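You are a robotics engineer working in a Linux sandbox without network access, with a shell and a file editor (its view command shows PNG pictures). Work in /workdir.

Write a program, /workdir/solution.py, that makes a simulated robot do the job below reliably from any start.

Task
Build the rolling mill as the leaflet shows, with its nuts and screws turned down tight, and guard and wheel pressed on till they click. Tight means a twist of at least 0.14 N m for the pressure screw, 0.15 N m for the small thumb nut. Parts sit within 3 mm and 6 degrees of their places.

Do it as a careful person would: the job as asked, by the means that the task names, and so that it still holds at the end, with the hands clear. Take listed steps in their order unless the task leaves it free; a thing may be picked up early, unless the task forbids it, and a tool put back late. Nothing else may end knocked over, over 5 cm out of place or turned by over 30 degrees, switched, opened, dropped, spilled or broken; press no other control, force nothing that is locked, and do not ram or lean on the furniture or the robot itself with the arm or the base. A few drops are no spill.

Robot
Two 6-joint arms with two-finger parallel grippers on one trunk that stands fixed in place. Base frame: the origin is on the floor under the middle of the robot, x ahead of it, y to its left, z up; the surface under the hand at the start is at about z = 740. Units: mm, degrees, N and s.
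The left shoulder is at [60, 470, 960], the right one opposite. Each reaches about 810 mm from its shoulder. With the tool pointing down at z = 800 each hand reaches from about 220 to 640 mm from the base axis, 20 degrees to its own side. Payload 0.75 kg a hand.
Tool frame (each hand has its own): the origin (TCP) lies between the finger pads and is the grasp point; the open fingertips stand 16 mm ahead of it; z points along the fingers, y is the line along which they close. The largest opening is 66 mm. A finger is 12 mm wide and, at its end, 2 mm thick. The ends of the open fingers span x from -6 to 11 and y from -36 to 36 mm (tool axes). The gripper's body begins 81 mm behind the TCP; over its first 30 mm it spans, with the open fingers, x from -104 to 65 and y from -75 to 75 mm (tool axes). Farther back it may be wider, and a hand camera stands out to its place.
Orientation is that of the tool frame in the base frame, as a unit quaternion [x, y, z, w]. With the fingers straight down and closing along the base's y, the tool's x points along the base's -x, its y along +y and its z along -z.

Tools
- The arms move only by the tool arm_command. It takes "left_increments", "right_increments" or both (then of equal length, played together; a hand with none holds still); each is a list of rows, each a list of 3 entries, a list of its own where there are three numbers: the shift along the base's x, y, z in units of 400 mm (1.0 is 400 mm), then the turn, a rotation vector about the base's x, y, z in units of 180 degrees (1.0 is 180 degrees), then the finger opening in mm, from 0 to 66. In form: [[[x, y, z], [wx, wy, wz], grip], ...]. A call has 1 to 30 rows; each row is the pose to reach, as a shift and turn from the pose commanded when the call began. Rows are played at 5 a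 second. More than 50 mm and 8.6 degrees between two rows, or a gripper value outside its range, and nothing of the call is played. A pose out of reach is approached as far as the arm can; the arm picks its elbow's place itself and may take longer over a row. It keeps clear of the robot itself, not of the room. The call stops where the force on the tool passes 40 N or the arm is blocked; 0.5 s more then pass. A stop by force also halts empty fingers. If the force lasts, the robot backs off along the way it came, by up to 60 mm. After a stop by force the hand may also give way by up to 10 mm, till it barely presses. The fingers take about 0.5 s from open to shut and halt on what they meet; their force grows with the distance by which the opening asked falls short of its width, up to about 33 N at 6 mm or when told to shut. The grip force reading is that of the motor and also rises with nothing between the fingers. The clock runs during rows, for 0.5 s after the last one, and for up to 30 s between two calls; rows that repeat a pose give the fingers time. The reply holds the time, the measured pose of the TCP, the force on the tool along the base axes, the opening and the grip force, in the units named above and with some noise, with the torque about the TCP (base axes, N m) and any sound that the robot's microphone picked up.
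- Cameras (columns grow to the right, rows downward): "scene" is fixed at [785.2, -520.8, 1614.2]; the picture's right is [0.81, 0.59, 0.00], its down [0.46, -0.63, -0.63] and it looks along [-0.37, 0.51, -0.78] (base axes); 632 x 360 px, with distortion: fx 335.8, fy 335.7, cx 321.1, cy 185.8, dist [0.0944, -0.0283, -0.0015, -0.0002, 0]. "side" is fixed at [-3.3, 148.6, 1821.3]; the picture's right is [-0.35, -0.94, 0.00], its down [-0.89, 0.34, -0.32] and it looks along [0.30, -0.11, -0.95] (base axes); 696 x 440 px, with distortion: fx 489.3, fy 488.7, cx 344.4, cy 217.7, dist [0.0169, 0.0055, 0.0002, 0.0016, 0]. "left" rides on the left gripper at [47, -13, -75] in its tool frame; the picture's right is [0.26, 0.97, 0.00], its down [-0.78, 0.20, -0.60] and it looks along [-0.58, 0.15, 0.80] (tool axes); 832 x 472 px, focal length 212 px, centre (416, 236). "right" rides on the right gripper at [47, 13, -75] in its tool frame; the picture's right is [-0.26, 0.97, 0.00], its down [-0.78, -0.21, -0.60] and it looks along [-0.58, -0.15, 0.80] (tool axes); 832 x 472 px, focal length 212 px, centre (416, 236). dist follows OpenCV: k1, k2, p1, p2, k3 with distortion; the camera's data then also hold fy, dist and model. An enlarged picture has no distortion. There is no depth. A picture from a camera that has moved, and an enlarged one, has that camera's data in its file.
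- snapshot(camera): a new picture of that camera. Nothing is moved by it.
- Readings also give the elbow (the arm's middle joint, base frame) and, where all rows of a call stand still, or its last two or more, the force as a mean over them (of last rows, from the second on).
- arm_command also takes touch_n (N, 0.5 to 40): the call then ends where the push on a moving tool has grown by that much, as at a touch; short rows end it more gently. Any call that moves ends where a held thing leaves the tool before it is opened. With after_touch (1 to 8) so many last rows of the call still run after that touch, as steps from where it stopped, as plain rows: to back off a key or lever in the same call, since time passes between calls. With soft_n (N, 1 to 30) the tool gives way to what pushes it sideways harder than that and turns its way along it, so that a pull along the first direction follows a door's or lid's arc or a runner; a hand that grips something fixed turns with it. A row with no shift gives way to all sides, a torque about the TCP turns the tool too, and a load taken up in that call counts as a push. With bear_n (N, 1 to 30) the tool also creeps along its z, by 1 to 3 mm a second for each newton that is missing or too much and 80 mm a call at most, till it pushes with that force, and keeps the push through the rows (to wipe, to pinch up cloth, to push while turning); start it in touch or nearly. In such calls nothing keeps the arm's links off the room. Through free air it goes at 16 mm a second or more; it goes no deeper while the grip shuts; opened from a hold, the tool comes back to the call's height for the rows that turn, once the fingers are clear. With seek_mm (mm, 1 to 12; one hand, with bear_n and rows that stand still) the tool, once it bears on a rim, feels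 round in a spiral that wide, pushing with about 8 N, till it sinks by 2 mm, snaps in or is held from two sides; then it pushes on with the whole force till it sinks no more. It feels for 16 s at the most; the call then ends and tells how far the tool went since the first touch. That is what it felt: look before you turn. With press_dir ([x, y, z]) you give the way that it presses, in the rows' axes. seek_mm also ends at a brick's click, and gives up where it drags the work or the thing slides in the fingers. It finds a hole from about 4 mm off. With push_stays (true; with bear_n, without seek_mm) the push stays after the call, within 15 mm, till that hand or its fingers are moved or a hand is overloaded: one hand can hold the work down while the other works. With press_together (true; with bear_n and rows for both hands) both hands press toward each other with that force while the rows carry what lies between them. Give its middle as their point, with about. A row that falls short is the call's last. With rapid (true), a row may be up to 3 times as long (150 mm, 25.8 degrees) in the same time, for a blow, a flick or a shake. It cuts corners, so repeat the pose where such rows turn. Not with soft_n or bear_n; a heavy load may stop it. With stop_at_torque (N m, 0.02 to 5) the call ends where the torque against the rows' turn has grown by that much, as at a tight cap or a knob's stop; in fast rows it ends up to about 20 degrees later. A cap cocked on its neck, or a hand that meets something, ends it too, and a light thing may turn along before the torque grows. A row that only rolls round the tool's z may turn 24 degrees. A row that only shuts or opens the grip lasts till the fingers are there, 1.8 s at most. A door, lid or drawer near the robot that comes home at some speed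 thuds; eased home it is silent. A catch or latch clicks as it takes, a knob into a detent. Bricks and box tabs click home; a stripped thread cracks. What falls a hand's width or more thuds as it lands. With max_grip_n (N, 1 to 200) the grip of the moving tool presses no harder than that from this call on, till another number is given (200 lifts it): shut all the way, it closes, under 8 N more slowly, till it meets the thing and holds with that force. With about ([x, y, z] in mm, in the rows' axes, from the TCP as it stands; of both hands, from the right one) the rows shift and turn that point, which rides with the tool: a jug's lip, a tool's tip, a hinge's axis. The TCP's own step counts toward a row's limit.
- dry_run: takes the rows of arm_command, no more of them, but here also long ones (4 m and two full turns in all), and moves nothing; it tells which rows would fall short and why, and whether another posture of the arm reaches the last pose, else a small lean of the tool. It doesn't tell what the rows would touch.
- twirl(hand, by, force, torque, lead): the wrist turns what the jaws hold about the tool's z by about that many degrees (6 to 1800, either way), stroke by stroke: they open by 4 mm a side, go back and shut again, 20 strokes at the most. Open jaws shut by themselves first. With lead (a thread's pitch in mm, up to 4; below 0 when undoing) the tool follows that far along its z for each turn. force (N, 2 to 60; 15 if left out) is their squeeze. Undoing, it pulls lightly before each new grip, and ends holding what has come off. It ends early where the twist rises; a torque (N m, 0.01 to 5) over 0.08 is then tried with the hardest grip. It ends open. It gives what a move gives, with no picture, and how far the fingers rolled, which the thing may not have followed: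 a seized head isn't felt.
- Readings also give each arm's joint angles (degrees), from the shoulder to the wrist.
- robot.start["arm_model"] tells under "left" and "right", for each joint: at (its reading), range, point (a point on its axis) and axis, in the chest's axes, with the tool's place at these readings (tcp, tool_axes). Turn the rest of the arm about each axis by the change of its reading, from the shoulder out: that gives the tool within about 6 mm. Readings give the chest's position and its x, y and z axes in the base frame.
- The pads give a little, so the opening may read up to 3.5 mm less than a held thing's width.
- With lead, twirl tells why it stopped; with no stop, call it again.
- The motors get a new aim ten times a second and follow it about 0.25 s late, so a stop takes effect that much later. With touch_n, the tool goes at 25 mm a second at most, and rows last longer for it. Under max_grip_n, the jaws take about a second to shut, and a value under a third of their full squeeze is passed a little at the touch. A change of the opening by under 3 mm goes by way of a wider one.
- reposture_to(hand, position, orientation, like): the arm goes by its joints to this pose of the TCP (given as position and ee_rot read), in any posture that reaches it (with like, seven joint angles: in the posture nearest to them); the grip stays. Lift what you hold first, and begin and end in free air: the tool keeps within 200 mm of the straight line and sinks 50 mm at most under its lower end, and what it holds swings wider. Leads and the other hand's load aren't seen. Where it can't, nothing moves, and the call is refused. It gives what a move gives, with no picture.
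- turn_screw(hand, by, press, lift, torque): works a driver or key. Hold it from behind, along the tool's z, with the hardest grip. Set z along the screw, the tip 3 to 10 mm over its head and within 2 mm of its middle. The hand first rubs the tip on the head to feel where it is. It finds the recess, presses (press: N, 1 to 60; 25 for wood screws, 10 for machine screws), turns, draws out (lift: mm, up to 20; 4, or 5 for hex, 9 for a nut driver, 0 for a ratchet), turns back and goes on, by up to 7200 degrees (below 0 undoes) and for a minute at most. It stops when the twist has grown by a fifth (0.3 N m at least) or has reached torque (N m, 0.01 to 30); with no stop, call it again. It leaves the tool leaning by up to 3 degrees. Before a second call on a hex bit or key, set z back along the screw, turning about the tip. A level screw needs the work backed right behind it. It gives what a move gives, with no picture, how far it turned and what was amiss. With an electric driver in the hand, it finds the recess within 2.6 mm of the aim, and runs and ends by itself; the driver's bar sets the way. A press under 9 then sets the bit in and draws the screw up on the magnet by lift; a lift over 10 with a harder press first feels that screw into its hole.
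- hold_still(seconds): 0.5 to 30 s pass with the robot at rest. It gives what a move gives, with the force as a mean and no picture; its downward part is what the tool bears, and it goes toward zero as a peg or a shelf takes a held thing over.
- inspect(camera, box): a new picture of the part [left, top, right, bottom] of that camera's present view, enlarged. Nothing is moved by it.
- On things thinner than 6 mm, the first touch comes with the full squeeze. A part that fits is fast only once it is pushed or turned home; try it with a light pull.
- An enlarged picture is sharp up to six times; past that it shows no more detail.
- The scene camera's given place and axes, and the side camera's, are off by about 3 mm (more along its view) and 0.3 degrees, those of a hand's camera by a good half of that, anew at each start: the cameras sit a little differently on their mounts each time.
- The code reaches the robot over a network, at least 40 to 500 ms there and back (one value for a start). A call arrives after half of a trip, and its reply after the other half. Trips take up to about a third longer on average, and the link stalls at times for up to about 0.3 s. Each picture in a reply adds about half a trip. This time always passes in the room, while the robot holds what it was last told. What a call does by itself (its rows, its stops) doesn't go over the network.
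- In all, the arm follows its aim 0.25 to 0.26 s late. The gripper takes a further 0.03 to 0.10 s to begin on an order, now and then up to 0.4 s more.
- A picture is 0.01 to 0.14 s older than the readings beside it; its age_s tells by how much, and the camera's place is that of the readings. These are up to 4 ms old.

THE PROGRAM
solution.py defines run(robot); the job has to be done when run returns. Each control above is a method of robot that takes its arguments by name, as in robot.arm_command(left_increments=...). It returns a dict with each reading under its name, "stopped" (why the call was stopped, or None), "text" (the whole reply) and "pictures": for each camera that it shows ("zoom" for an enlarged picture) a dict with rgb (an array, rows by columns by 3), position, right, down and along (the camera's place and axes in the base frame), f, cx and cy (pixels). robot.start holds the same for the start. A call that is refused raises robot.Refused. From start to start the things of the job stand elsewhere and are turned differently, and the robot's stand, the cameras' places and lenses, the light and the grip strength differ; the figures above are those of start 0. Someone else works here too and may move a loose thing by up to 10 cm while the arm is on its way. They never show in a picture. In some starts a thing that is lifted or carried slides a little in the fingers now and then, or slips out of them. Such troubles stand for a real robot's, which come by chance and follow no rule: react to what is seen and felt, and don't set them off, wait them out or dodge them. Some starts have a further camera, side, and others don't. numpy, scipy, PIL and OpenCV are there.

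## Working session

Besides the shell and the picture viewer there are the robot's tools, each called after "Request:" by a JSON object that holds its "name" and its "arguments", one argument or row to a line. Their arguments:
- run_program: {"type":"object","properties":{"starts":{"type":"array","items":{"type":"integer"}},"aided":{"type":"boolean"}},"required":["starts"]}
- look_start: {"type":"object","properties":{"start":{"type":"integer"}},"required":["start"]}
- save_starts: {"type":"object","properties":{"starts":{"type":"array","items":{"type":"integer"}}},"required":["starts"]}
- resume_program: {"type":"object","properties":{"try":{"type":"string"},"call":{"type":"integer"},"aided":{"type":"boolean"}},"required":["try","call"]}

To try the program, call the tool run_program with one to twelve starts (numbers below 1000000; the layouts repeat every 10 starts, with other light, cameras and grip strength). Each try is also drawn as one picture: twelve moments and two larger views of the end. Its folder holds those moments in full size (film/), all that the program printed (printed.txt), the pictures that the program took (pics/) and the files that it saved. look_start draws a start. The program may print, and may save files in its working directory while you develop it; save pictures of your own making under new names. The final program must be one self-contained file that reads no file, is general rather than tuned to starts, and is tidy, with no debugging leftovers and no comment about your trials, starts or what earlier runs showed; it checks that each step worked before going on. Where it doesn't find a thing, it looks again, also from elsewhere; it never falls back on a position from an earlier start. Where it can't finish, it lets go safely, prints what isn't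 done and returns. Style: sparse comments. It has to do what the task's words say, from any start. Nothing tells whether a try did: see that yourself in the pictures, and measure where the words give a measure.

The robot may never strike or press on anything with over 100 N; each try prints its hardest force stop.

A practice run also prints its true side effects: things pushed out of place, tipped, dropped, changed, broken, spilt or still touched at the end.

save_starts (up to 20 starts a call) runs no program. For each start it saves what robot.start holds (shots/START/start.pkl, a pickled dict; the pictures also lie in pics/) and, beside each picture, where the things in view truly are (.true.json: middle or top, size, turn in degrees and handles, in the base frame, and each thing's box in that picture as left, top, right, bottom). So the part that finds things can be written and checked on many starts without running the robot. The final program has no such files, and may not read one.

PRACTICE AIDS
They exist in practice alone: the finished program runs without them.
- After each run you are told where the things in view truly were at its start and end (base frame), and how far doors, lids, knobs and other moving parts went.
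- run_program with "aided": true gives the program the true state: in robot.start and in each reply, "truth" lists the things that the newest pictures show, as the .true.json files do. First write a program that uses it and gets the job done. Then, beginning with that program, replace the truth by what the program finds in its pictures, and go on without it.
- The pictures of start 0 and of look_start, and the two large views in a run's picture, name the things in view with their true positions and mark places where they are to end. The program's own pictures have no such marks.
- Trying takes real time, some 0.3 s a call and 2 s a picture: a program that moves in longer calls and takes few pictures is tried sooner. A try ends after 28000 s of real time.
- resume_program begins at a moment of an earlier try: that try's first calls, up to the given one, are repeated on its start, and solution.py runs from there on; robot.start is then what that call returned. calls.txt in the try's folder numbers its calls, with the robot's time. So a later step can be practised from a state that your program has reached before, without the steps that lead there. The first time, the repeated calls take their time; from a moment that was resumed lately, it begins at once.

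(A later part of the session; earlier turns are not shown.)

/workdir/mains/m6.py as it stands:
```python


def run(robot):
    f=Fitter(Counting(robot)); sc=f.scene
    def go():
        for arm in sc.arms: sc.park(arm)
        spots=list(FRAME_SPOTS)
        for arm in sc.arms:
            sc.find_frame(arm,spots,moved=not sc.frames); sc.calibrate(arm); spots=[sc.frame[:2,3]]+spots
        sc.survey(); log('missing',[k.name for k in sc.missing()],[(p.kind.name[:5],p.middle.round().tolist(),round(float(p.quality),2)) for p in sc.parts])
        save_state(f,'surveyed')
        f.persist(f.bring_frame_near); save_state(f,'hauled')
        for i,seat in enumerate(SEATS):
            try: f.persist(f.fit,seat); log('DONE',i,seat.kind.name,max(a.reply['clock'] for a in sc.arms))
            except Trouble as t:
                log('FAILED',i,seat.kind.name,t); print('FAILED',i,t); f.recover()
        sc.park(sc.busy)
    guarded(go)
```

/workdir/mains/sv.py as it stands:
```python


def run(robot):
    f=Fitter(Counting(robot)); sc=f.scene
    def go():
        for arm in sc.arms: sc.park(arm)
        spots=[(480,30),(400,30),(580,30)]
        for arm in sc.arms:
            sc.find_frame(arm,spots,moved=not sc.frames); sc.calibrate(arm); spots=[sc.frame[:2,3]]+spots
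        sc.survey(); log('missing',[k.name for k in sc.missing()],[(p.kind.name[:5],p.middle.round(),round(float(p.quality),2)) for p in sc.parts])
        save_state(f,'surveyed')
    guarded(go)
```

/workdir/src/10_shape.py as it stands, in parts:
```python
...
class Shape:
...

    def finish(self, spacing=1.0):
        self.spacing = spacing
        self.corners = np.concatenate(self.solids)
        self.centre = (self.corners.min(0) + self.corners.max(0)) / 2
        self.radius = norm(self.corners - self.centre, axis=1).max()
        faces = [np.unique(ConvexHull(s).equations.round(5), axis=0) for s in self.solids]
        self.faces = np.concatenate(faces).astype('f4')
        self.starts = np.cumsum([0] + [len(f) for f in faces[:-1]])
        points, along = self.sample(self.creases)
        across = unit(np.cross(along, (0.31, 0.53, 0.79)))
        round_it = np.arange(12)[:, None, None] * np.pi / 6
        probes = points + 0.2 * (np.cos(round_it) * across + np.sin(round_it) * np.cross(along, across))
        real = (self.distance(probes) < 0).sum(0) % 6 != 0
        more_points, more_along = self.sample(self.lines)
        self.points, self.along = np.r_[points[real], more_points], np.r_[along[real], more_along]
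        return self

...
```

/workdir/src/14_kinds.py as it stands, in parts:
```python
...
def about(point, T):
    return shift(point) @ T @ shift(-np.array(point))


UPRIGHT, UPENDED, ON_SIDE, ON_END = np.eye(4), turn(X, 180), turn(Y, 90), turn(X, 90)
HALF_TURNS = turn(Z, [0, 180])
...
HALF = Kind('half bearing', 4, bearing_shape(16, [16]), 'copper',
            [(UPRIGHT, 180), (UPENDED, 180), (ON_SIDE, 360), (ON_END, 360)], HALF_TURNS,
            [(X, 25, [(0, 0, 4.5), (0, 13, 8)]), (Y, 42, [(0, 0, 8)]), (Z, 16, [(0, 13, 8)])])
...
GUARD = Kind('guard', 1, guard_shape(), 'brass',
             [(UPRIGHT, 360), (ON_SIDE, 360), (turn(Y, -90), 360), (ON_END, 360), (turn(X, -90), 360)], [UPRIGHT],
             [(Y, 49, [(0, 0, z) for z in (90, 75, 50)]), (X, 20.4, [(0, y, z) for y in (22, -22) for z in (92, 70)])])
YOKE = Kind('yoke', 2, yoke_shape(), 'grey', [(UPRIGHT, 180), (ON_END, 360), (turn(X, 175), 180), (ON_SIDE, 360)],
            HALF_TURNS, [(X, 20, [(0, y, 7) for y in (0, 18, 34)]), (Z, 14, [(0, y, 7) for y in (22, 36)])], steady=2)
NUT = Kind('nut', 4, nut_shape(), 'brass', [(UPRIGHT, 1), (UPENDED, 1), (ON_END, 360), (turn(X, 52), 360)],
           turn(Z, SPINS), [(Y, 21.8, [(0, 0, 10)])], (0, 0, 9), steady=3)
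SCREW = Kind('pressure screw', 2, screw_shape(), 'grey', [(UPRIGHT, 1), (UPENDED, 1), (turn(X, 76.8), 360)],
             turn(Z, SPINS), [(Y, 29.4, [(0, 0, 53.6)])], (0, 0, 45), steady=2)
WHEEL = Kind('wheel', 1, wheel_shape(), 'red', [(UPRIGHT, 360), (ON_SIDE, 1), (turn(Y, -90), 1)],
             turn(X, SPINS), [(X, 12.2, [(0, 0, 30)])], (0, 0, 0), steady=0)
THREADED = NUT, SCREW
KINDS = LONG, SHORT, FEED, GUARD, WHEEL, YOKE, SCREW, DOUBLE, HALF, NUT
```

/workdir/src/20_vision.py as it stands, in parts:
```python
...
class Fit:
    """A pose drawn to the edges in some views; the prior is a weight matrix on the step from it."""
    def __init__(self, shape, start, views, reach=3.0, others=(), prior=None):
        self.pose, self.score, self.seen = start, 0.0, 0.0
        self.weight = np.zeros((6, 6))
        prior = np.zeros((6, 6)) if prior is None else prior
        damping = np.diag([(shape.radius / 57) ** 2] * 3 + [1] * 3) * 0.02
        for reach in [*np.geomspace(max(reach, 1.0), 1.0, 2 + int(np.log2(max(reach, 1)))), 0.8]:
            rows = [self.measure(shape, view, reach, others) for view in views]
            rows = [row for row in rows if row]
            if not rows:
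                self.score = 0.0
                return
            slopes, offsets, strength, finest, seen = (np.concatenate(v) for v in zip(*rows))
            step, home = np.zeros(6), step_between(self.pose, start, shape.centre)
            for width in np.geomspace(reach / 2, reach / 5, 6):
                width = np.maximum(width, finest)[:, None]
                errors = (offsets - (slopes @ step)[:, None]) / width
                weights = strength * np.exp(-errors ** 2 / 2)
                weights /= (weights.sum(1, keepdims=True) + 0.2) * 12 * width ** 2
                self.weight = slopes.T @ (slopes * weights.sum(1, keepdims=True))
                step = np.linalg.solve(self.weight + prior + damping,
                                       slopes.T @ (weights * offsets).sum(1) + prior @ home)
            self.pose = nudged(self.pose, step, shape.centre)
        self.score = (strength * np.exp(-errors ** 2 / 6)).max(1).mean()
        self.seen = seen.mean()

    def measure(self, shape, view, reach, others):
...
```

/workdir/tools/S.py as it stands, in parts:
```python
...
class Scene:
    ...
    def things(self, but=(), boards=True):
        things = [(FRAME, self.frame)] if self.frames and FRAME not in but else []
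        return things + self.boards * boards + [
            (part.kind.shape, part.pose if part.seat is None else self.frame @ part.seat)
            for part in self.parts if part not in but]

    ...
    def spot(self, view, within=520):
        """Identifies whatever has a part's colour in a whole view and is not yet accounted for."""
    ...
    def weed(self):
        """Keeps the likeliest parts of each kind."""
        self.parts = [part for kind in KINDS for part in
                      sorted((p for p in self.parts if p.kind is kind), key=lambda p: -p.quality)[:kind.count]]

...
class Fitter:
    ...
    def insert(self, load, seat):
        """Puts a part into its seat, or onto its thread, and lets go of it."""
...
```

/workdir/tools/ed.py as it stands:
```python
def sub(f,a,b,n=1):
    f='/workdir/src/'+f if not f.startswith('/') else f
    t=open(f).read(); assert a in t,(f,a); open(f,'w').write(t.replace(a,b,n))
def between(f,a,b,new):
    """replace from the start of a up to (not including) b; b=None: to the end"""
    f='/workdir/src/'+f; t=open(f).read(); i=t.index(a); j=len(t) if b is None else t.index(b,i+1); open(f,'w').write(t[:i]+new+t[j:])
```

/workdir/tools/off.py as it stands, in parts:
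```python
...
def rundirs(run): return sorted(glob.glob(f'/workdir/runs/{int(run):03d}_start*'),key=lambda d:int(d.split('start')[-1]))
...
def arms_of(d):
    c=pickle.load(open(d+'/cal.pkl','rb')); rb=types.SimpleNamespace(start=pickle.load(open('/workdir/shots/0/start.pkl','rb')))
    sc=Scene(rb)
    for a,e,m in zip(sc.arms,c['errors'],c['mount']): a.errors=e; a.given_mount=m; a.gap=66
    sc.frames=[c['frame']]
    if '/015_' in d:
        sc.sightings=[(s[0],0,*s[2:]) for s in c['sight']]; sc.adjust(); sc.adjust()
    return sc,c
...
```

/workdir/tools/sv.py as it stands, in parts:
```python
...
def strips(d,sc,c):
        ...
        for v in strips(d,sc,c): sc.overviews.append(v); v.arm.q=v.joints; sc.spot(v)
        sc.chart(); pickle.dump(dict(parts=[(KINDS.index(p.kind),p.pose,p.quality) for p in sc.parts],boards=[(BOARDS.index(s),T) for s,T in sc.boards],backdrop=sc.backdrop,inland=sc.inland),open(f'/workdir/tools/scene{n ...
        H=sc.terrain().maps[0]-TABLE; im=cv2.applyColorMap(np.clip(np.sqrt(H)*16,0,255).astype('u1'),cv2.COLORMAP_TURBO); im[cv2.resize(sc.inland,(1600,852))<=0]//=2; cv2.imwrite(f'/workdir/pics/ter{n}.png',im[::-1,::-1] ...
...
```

```bash
cd /workdir; sed -n 43,59p src/10_shape.py; cat > /tmp/e.py <<'E'
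import sys; sys.path.insert(0,'/workdir/tools')
from ed import *
sub('20_vision.py','''        self.pose, self.score, self.seen = start, 0.0, 0.0
''','''        self.pose, self.score, self.seen, self.evidence = start, 0.0, 0.0, 0.0
''')
sub('20_vision.py','''        self.score = (strength * np.exp(-errors ** 2 / 6)).max(1).mean()
        self.seen = seen.mean()
''','''        support = (strength * np.exp(-errors ** 2 / 6)).max(1)
        self.score, self.seen, self.evidence = support.mean(), seen.mean(), (support - 0.4).sum() * shape.spacing
''')
sub('14_kinds.py','''THREADED = NUT, SCREW
''','''THREADED = NUT, SCREW
# Turns after which a part looks nearly, but not quite, the same.
LOOKALIKES = {HALF: about((0, 0, 8), UPENDED), YOKE: about((0, 0, 7), UPENDED), NUT: about((0, 0, 10), UPENDED),
              GUARD: HALF_TURNS[1], WHEEL: HALF_TURNS[1]}
''')
E
python3 /tmp/e.py; sed -i 's/^    def finish(self, spacing=1.0):/&\n        self.spacing = spacing/' src/10_shape.py; python3 build.py mains/m6.py; cat > tools/t20.py <<'E'
from sv import *
S.Part  # lookalike evidence on survey views
out=[]; fn='/workdir/tools/svparts.pkl'
for n in map(int,sys.argv[1:]):
    d=rundirs(15)[n]; sc,c=arms_of(d)
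    for v in strips(d,sc,c): sc.overviews.append(v); v.arm.q=v.joints; sc.spot(v)
    sc.weed()
    for p in sc.parts:
        if p.kind in LOOKALIKES:
            v=p.view; T=Fit(p.kind.shape,p.pose,[v],4,sc.things([p],boards=False)).pose
            out.append((n,KINDS.index(p.kind),T,p.quality,dict(rgb=v.rgb,f=v.f,centre=v.centre,tool=v.tool,pose=v.pose,hue=v.arm.table_hue)))
pickle.dump(out,open(f'/workdir/tools/svparts{sys.argv[1]}.pkl','wb'))
E
cd tools; (python3 t20.py 0 1 2 3 4 & python3 t20.py 5 6 7 8 9; wait); ls -la svparts*
```

```text
    def finish(self, spacing=1.0):
        self.spacing = spacing
        self.corners = np.concatenate(self.solids)
        self.centre = (self.corners.min(0) + self.corners.max(0)) / 2
        self.radius = norm(self.corners - self.centre, axis=1).max()
        faces = [np.unique(ConvexHull(s).equations.round(5), axis=0) for s in self.solids]
        self.faces = np.concatenate(faces).astype('f4')
        self.starts = np.cumsum([0] + [len(f) for f in faces[:-1]])
        points, along = self.sample(self.creases)
        across = unit(np.cross(along, (0.31, 0.53, 0.79)))
        round_it = np.arange(12)[:, None, None] * np.pi / 6
        probes = points + 0.2 * (np.cos(round_it) * across + np.sin(round_it) * np.cross(along, across))
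        real = (self.distance(probes) < 0).sum(0) % 6 != 0
        more_points, more_along = self.sample(self.lines)
        self.points, self.along = np.r_[points[real], more_points], np.r_[along[real], more_along]
        return self

2232 lines
-rw-r--r-- 1 agent agent 67189680 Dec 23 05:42 svparts0.pkl
-rw-r--r-- 1 agent agent 64832668 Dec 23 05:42 svparts5.pkl
```

```bash
cd /workdir; ls; ls src tools mains; wc -l src/*
```

```text
build.py
mains
old
pics
runs
shots
solution.py
src
start0
tools
mains:
m1.py
m2.py
m3.py
m4.py
m5.py
m6.py
r.py
sv.py
t1.py
t2.py
t3.py

src:
00_head.py
10_shape.py
12_models.py
14_kinds.py
20_vision.py
25_finding.py
30_arm.py
35_terrain.py
40_scene.py
42_survey.py
50_plan.py
55_haul.py
60_work.py
dev.py

tools:
L
P
R
S.py
T
an_fric.py
an_fric2.py
body.py
body2.py
bodyD.pkl
cal15.pkl
cal5.pkl
cal_an.py
cal_fit.py
cal_nl.py
ed.py
fit_a.py
fit_b.py
fit_c.py
fit_frame.py
fr.py
frame_poses.pkl
hl.py
io_.py
lint.py
mont.py
off.py
ov.py
parts0.pkl
parts1.pkl
parts2.pkl
parts3.pkl
parts4.pkl
parts5.pkl
parts6.pkl
parts7.pkl
parts8.pkl
parts9.pkl
pfit.py
pl.py
rect_grip.py
scene0.pkl
scene1.pkl
scene2.pkl
scene3.pkl
scene4.pkl
scene5.pkl
scene6.pkl
scene7.pkl
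scene8.pkl
scene9.pkl
sv.py
svparts0.pkl
svparts5.pkl
t0.py
t1.py
t10.py
t11.py
t12.py
t13.py
t14.py
t15.py
t16.py
t17.py
t2.py
t20.py
t3.py
t4.py
t5.py
t6.py
t7.py
t8.py
t9.py
topv.py
tr.py
w1.py
why.py
    94 src/00_head.py
    97 src/10_shape.py
   177 src/12_models.py
    84 src/14_kinds.py
   259 src/20_vision.py
    91 src/25_finding.py
   265 src/30_arm.py
    63 src/35_terrain.py
   148 src/40_scene.py
   214 src/42_survey.py
   172 src/50_plan.py
    89 src/55_haul.py
   405 src/60_work.py
    58 src/dev.py
  2216 total
```

```bash
cd /workdir; cat src/00_head.py src/10_shape.py src/12_models.py src/14_kinds.py
```

```text
"""Builds the rolling mill with two arms and their hand cameras (mm, degrees, N)."""
import collections
import copy
import functools
import itertools
import re

import cv2
import numpy as np
from scipy.optimize import least_squares
from scipy.spatial import ConvexHull, Delaunay, KDTree
from scipy.spatial.transform import Rotation

TABLE = 740.0
X, Y, Z = np.eye(3)
SIGNS = (1, -1)
norm = np.linalg.norm


class Trouble(Exception):
    """A step did not work out."""


# ---------------------------------------------------------------- poses

def turn(axis, degrees):
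    """Rotation about an axis as a 4x4 pose; a stack of them for an array of angles."""
    angles = np.radians(np.asarray(degrees, float))[..., None, None]
    k = np.zeros((4, 4))
    k[:3, :3] = np.cross(np.eye(3), unit(axis))
    return np.eye(4) + np.sin(angles) * k + (1 - np.cos(angles)) * (k @ k)


def shift(*offset):
    offset = np.asarray(offset[0] if len(offset) == 1 else offset, float)
    T = np.tile(np.eye(4), offset.shape[:-1] + (1, 1))
    T[..., :3, 3] = offset
    return T


def placed(T, position):
    T = np.array(T)
    T[..., :3, 3] = position
    return T


def inv(T):
    return np.linalg.inv(T)


def unit(v):
    v = np.asarray(v, float)
    return v / (norm(v, axis=-1, keepdims=True) + 1e-12)


def apply(T, points):
    moved = np.asarray(points, float) @ np.swapaxes(T[..., :3, :3], -1, -2)
    return moved + (T[..., None, :3, 3] if np.ndim(points) > 1 else T[..., :3, 3])


def angle(a, b):
    return np.degrees(np.arccos(np.clip((unit(a) * unit(b)).sum(-1), -1, 1)))


def swing(a, b):
    """The shortest rotation that takes direction a to b."""
    axis = np.cross(a, b)
    if norm(axis) < 1e-9:
        axis = np.cross(a, X if abs(unit(a)[0]) < 0.9 else Y)
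    return turn(axis, angle(a, b))


def heading(T):
    return np.degrees(np.arctan2(T[1, 0], T[0, 0]))


def nudged(T, step, pivot=(0, 0, 0)):
    """T turned by step[:3] about its own point pivot and shifted by step[3:], in outer axes."""
    centre = apply(T, pivot)
    return shift(centre + step[3:]) @ turn(step[:3], norm(step[:3])) @ shift(-centre) @ T


def step_between(A, B, pivot=(0, 0, 0)):
    rotation = Rotation.from_matrix((B @ inv(A))[..., :3, :3]).as_rotvec(degrees=True)
    return np.concatenate([rotation, apply(B, pivot) - apply(A, pivot)], -1)


def blend(A, B, count):
    step = step_between(A, B)
    return np.array([nudged(A, step * k / count) for k in range(1, count + 1)])


DOWN = turn(Y, 180)


# ---------------------------------------------------------------- shapes

def span(size):
    return sorted(size) if np.ndim(size) else (-size, size)


def circle(centre, axis, radius, count=24, arc=(0, 360)):
    angles = np.radians(np.linspace(*arc, count + 1))[:, None]
    u = np.roll(axis, 1)
    return np.asarray(centre) + radius * (np.cos(angles) * u + np.sin(angles) * np.cross(axis, u))


class Shape:
    """Convex solids, and the edges of them that a picture can show."""

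    def __init__(self):
        self.solids, self.creases, self.lines, self.rods = [], [], [], []

    def block(self, x, y, z, inset=0.0, edges=True):
        (x0, x1), (y0, y1), (z0, z1) = span(x), span(y), span(z)
        low, high = (np.array([(x0 + i, y0 + i, h), (x1 - i, y0 + i, h),
                               (x1 - i, y1 - i, h), (x0 + i, y1 - i, h)])
                     for i, h in ((0, z0), (inset, z1)))
        self.solids.append(np.r_[low, high])
        if edges:
            for k in range(4):
                self.creases += [(low[k - 1], low[k]), (high[k - 1], high[k]), (low[k], high[k])]

    def line(self, points):
        self.lines += zip(points[:-1], points[1:])

    def ring(self, centre, axis, radius, **options):
        self.line(circle(centre, axis, radius, **options))

    def rod(self, axis, ends, radius, at=(0, 0, 0), rims=(True, True)):
        a, b = (np.asarray(at) + axis * end for end in ends)
        self.solids.append(np.r_[circle(a, axis, radius, 16)[1:], circle(b, axis, radius, 16)[1:]])
        self.rods.append((a, b, radius))
        for centre in itertools.compress((a, b), rims):
            self.ring(centre, axis, radius)

    def finish(self, spacing=1.0):
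        self.spacing = spacing
        self.spacing = spacing
        self.corners = np.concatenate(self.solids)
        self.centre = (self.corners.min(0) + self.corners.max(0)) / 2
        self.radius = norm(self.corners - self.centre, axis=1).max()
        faces = [np.unique(ConvexHull(s).equations.round(5), axis=0) for s in self.solids]
        self.faces = np.concatenate(faces).astype('f4')
        self.starts = np.cumsum([0] + [len(f) for f in faces[:-1]])
        points, along = self.sample(self.creases)
        across = unit(np.cross(along, (0.31, 0.53, 0.79)))
        round_it = np.arange(12)[:, None, None] * np.pi / 6
        probes = points + 0.2 * (np.cos(round_it) * across + np.sin(round_it) * np.cross(along, across))
        real = (self.distance(probes) < 0).sum(0) % 6 != 0
        more_points, more_along = self.sample(self.lines)
        self.points, self.along = np.r_[points[real], more_points], np.r_[along[real], more_along]
        return self

    def sample(self, segments):
        a, b = np.reshape(segments, (-1, 2, 3)).transpose(1, 0, 2)
        counts = np.maximum(1, np.round(norm(b - a, axis=1) / self.spacing)).astype(int)
        which = np.repeat(np.arange(len(a)), counts)
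        share = (np.arange(len(which)) - (np.cumsum(counts) - counts)[which] + 0.5) / counts[which]
        return a[which] + (b - a)[which] * share[:, None], unit(b - a)[which]

    def heights(self, points):
        return np.asarray(points, 'f4') @ self.faces[:, :3].T + self.faces[:, 3]

    def distance(self, points):
        return np.maximum.reduceat(self.heights(points), self.starts, -1).min(-1)

    def hides(self, points, eye):
        start, end = self.heights(eye) + 0.1, self.heights(points) + 0.1
        with np.errstate(all='ignore'):
            cross = start / (start - end)
        enter = np.where(start > 0, np.where(end > 0, 2, cross), 0)
        leave = np.where((start <= 0) & (end > 0), cross, 1)
        return (np.maximum.reduceat(enter, self.starts, 1)
                < np.minimum.reduceat(leave, self.starts, 1)).any(1)

    def outline(self, eye):
        """The edge points seen from eye, and the directions of their edges."""
        flanks = []
        for a, b, radius in self.rods:
            axis = unit(b - a)
            out = eye - a - axis * ((eye - a) @ axis)
            near = radius / max(norm(out), radius)
            middle = radius * near * unit(out)
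            side = radius * np.sqrt(1 - near ** 2) * np.cross(axis, unit(out))
            flanks += [(a + middle + s * side, b + middle + s * side) for s in SIGNS]
        points, along = self.sample(flanks)
        points, along = np.r_[self.points, points], np.r_[self.along, along]
        seen = ~self.hides(points, eye)
        return points[seen], along[seen]


def frame_shape():
    """x runs along the rollers toward the wheel; the origin is on the table between the cheeks."""
    s = Shape()
    s.block((-85.3, 61.3), 73.3, (0, 16), edges=False)
    for side, z in itertools.product(SIGNS, (4.7, 13.3)):
        s.rod(X, (-85.3, 61.3), 2.7, (0, side * 72.8, z), rims=())
        s.rod(Y, (-73.3, 73.3), 2.7, (side * 72.8 - 12, 0, z), rims=())
    for a in SIGNS:
        cheek = (a * 37.6, a * 53.4)
        s.block(cheek, 16, (16, 44))
        for b in SIGNS:
            s.block(cheek, (b * 16, b * 46), (16, 112.1))
            s.block(cheek, (b * 16, b * 46), (112.1, 114), inset=1.85)
            s.rod(Z, (114, 140), 3, (a * 45.5, b * 34, 0), rims=())
            s.block(13.8, (a * 58 + b * 7.5, a * 58 + b * 13.8), (16, 36))
            s.block((b * 7.5, b * 13.8), (a * 50.5, a * 65.5), (16, 36))
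    s.block((-77.4, -63.5), 19.1, (16, 26))
    return s.finish(2.0)


def bearing_shape(height, grooves):
    s = Shape()
    for a in SIGNS:
        s.block(12.5, (a * 7.4, a * 15.5), (0, height))
        s.block(12.5, (a * 5.5, a * 7.4), (2.5 * (0 in grooves), height - 2.5), edges=False)
        for b in SIGNS:
            s.block((b * 8.6, b * 12.5), (a * 15.5, a * 21), (0, height))
        for z in grooves:
            s.ring((a * 12.5, 0, z), X, 7.4, count=10, arc=(180, 360) if z else (0, 180))
        if 0 not in grooves:
            s.line(np.array([(a * 12.5, -7.4, 0), (a * 12.5, 7.4, 0)]))
    s.block(12.5, 7.4, (7.3 * (0 in grooves), height - 7.3), edges=False)
    return s.finish(0.8)


def roller_shape(end, stub=False):
    s = Shape()
    s.rod(X, (-29.5, 29.5), 16)
    s.rod(X, (-31, 31), 14.5)
    s.rod(X, (-61.3, -31), 7, rims=(False, True))
    s.rod(X, (31, end), 7)
    s.rod(X, (-73.1, -61.3), 17.3)
    if stub:
        s.rod(X, (end, 88), 5)
    return s.finish(1.5)


def feed_shape():
    s = Shape()
    s.block(6.95, 6.95, (0, 55.3))
    s.block(21.9, 40, (55.3, 60))
    for a in SIGNS:
        s.block((a * 19.3, a * 21.9), 40, (60, 65.8))
    return s.finish(1.2)


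def guard_shape():
    s = Shape()
    s.block((-10.2, -7.2), 21.6, (0, 98))
    s.block(10.2, 24.5, (98, 101))
    for a in SIGNS:
        s.block(10.2, (a * 21.6, a * 24.5), (0, 98))
    return s.finish(1.5)


def yoke_shape():
    s = Shape()
    s.block(10, 46, (0, 14))
    s.rod(Z, (14, 17.5), 9)
    s.ring((0, 0, 17.5), Z, 5.2)
    for y, z in itertools.product((-34, 34), (0, 14)):
        s.ring((0, y, z), Z, 3.6, count=16)
    s.ring((0, 0, 0), Z, 4.3, count=16)
    return s.finish(1.0)


def nut_shape():
    s = Shape()
    s.rod(Z, (5, 15), 10.9)
    s.rod(Z, (0, 5), 7)
    for z in (0, 15):
        s.ring((0, 0, z), Z, 3.4, count=16)
    return s.finish(0.6)


def screw_shape():
    s = Shape()
    s.rod(Z, (46.6, 60.6), 14.7)
    s.rod(Z, (0, 46.6), 3.75)
    s.ring((0, 0, 60.6), Z, 5.65)
    return s.finish(0.8)


def wheel_shape():
    s = Shape()
    s.rod(X, (-4, 4), 48)
    s.rod(X, (-10, 7.5), 12.1)
    for a in range(0, 360, 30):
        s.solids.append(np.concatenate([circle((x, 0, 0), X, radius, 2, (a, a + 30))
                                        for x in (-6, 6) for radius in (40, 46)]))
    for x, radius in ((-6.1, 46), (6.1, 46), (-6.1, 39), (6.1, 39), (-10, 6.85), (7.5, 6.85)):
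        s.ring((x, 0, 0), X, radius, count=48 if radius > 10 else 24)
    return s.finish(1.5)


def roller_board_shape():
    s = Shape()
    s.block(135, 111, (0, 8.6))
    for x, y in itertools.product((35, 97.6), (58, -34)):
        s.block((x - 14, x + 14), (y - 4.5, y + 4.5), (8.6, 35), edges=False)
    return s.finish(4)


def wheel_board_shape():
    s = Shape()
    s.block(144, 124.4, (0, 8.6))
    boxes = [(-29.6, y, 13.8, 13.8, 26.5) for y in (92.2, 14.1)] + [(90, -25.7, 20.7, 7.9, 16.5)]
    boxes += [(90.4, y, 40, 4, 29.5) for y in (-81.6, -101.7)]
    boxes += [(x, y, 3.8, 11.6, 16.3) for x in (-52.7, -16.8) for y in (-51.8, -103.7)]
    for x, y, dx, dy, top in boxes:
        s.block((x - dx, x + dx), (y - dy, y + dy), (8.6, top))
    for y in (100.2, 38.2):
        s.rod(Z, (8.6, 38), 10.9, (90.2, y, 0))
    for k in range(4):
        s.rod(Z, (8.6, 15), 2.6, (-119.7, 90.3 - 58 * k, 0))
    return s.finish(4)


# Sections through the +y finger of shut jaws: z, from x, to x, from y, to y.
FINGER = ((16, -6, 10, 0, 2.5), (0, -7, 12, 0, 8), (-40, -23, 21, 2, 27),
          (-55, -29, 28, 4, 29), (-78, -21, 21, 4, 29))
KNUCKLE = ((-45, -26, 25, 3, 28), (-50, -29, 28, 4, 29), (-58, -29, 28, 4, 29), (-63, -21, 22, 4, 29))


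@functools.lru_cache
def finger_shape(gap):
    s = Shape()
    for side, sections in itertools.product(SIGNS, (FINGER[:3] + ((-78, -21, 21, 4, 29),), KNUCKLE)):
        s.solids.append(np.array([(x, side * (gap / 2 + y), z) for z, x0, x1, y0, y1 in sections
                                  for x in (x0 - 1, x1 + 1) for y in (y0 - 1, y1 + 1)]))
    return s.finish()


def grid(x, y, z, spacing):
    sides = [np.linspace(*span(s), int(np.ceil(np.ptp(span(s)) / spacing)) + 1) for s in (x, y, z)]
    return np.stack(np.meshgrid(*sides), -1).reshape(-1, 3)


def finger_points():
    """Points on the skin of the +y finger when the jaws are shut."""
    points = []
    for z in (15.5, 12, 8, 4, 0, -5, -10, -16, -22, -30, -38, -46, -55, -65):
        x0, x1, y0, y1 = (np.interp(-z, [-row[0] for row in FINGER], [row[k] for row in FINGER])
                          for k in range(1, 5))
        slab = grid((x0, x1), (y0, y1), (z, z), 4.5 if z > -12 else 7)
        points.append(slab[np.isin(slab[:, 0], (x0, x1)) | np.isin(slab[:, 1], (y0, y1))])
    return np.concatenate(points)


FINGER_POINTS = finger_points()
BODY_POINTS = np.concatenate([
    grid(22, 77, (-72, -72), 11), grid((-104, -30), 25, (-81, -81), 11), grid((30, 62), 25, (-68, -68), 11),
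    grid((-104, 65), 25, (-111, -111), 25), grid(35, 77, (-111, -111), 25), grid(45, 45, (-240, -150), 45)])


def finger_skin(gap):
    finger = FINGER_POINTS + (0, gap / 2, 0)
    return np.r_[finger, finger * (1, -1, 1)]


def hand_points(gap):
    return np.r_[finger_skin(gap), BODY_POINTS]


FRAME = frame_shape()
BOARDS = roller_board_shape(), wheel_board_shape()


# ---------------------------------------------------------------- kinds of parts

class Kind:
    """rests: (attitude, the yaw within which it looks different); twins: turns that change nothing."""

    def __init__(self, name, count, shape, colour, rests, twins, pinches, balance=None, steady=4):
        self.name, self.count, self.shape, self.colour = name, count, shape, colour
        self.rests, self.steady, self.twins, self.pinches = rests, steady, np.array(twins), pinches
        self.balance = shape.centre if balance is None else np.array(balance)
        self.clearest = 0.65 if 'roller' in name or name == 'wheel' else 0.85

    def attitudes(self, leaning=False):
        if leaning:
            leans = [turn(axis, 24) for axis in (X, Y, -X, -Y)]
            return np.concatenate([turn(Z, np.arange(0, 360, 15)) @ lean @ rest
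                                   for rest, yaw in self.rests for lean in leans[:max(yaw // 90, 1)]])
        return np.concatenate([turn(Z, np.arange(0, yaw, 12)) @ rest for rest, yaw in self.rests])

    def grasps(self):
        """Tool poses in the part's axes, their widths, and how poor a hold each gives."""
        pad, found = grid(5.5, (0, 0), (-9, 15.5), 1.8), []
        for axis, width, centres in self.pinches:
            across = np.roll(axis, 1)
            start = np.eye(4)
            start[:3, :3] = np.c_[np.cross(axis, across), axis, across]
            skin = [pad + (0, side * (width / 2 - 0.7), 0) for side in SIGNS]
            for centre, slant in itertools.product(centres, range(0, 360, 10)):
                G = shift(centre) @ turn(axis, slant) @ start
                poses = G @ shift(np.outer(np.arange(-62, 4, 2.0), Z))
                touch = np.logical_and(*(self.shape.distance(apply(poses, side)) < 0 for side in skin))
                entry = touch.any(1).argmax()
                for k in entry + np.array([2, 3, 4, 6, 9]):
                    if k >= len(poses) or touch[k].sum() < 10:
                        continue
                    fingers = apply(poses[k], hand_points(width + 3))
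                    if self.shape.distance(fingers).min() > 0.3:
                        lever = norm(np.cross(apply(poses[k], pad[touch[k]].mean(0)) - self.balance, axis))
                        cost = 30 / touch[k].sum() + lever * self.shape.radius / 1200
                        found += [(poses[k] @ turn(Z, spin), width, cost) for spin in (0, 180)]
        return [np.array(column) for column in zip(*found)]


def about(point, T):
    return shift(point) @ T @ shift(-np.array(point))


UPRIGHT, UPENDED, ON_SIDE, ON_END = np.eye(4), turn(X, 180), turn(Y, 90), turn(X, 90)
HALF_TURNS = turn(Z, [0, 180])
SPINS = np.arange(0, 360, 15)

HALF = Kind('half bearing', 4, bearing_shape(16, [16]), 'copper',
            [(UPRIGHT, 180), (UPENDED, 180), (ON_SIDE, 360), (ON_END, 360)], HALF_TURNS,
            [(X, 25, [(0, 0, 4.5), (0, 13, 8)]), (Y, 42, [(0, 0, 8)]), (Z, 16, [(0, 13, 8)])])
DOUBLE = Kind('double bearing', 2, bearing_shape(33.2, [0, 33.2]), 'brass',
              [(UPRIGHT, 180), (ON_SIDE, 180), (ON_END, 180)],
              [*HALF_TURNS, *about((0, 0, 16.6), UPENDED @ HALF_TURNS)],
              [(X, 25, [(0, 0, 16.6), (0, 13, 24), (0, -13, 24)]), (Y, 42, [(0, 0, 16.6)]),
               (Z, 33.2, [(0, 13, 16.6)])])
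LONG, SHORT = (Kind(name + ' roller', 1, shape, 'grey', [(UPRIGHT, 360)], turn(X, SPINS),
                    [(Y, 32, [(-7, 0, 0)])], (-7, 0, 0))
               for name, shape in (('long', roller_shape(73, stub=True)), ('short', roller_shape(60))))
FEED = Kind('feed table', 2, feed_shape(), 'grey',
            [(UPRIGHT, 180), (UPENDED, 180), (turn(Y, 74.9), 360), (turn(X, 59.1), 360)], HALF_TURNS,
            [(X, 43.8, [(0, y, 60.5) for y in (0, 18, 34)]), (X, 13.9, [(0, 0, 35)]), (Y, 13.9, [(0, 0, 35)])],
            (0, 0, 50), steady=2)
GUARD = Kind('guard', 1, guard_shape(), 'brass',
             [(UPRIGHT, 360), (ON_SIDE, 360), (turn(Y, -90), 360), (ON_END, 360), (turn(X, -90), 360)], [UPRIGHT],
             [(Y, 49, [(0, 0, z) for z in (90, 75, 50)]), (X, 20.4, [(0, y, z) for y in (22, -22) for z in (92, 70)])])
YOKE = Kind('yoke', 2, yoke_shape(), 'grey', [(UPRIGHT, 180), (ON_END, 360), (turn(X, 175), 180), (ON_SIDE, 360)],
            HALF_TURNS, [(X, 20, [(0, y, 7) for y in (0, 18, 34)]), (Z, 14, [(0, y, 7) for y in (22, 36)])], steady=2)
NUT = Kind('nut', 4, nut_shape(), 'brass', [(UPRIGHT, 1), (UPENDED, 1), (ON_END, 360), (turn(X, 52), 360)],
           turn(Z, SPINS), [(Y, 21.8, [(0, 0, 10)])], (0, 0, 9), steady=3)
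SCREW = Kind('pressure screw', 2, screw_shape(), 'grey', [(UPRIGHT, 1), (UPENDED, 1), (turn(X, 76.8), 360)],
             turn(Z, SPINS), [(Y, 29.4, [(0, 0, 53.6)])], (0, 0, 45), steady=2)
WHEEL = Kind('wheel', 1, wheel_shape(), 'red', [(UPRIGHT, 360), (ON_SIDE, 1), (turn(Y, -90), 1)],
             turn(X, SPINS), [(X, 12.2, [(0, 0, 30)])], (0, 0, 0), steady=0)
THREADED = NUT, SCREW
# Turns after which a part looks nearly, but not quite, the same.
LOOKALIKES = {HALF: about((0, 0, 8), UPENDED), YOKE: about((0, 0, 7), UPENDED), NUT: about((0, 0, 10), UPENDED),
              GUARD: HALF_TURNS[1], WHEEL: HALF_TURNS[1]}
KINDS = LONG, SHORT, FEED, GUARD, WHEEL, YOKE, SCREW, DOUBLE, HALF, NUT
```

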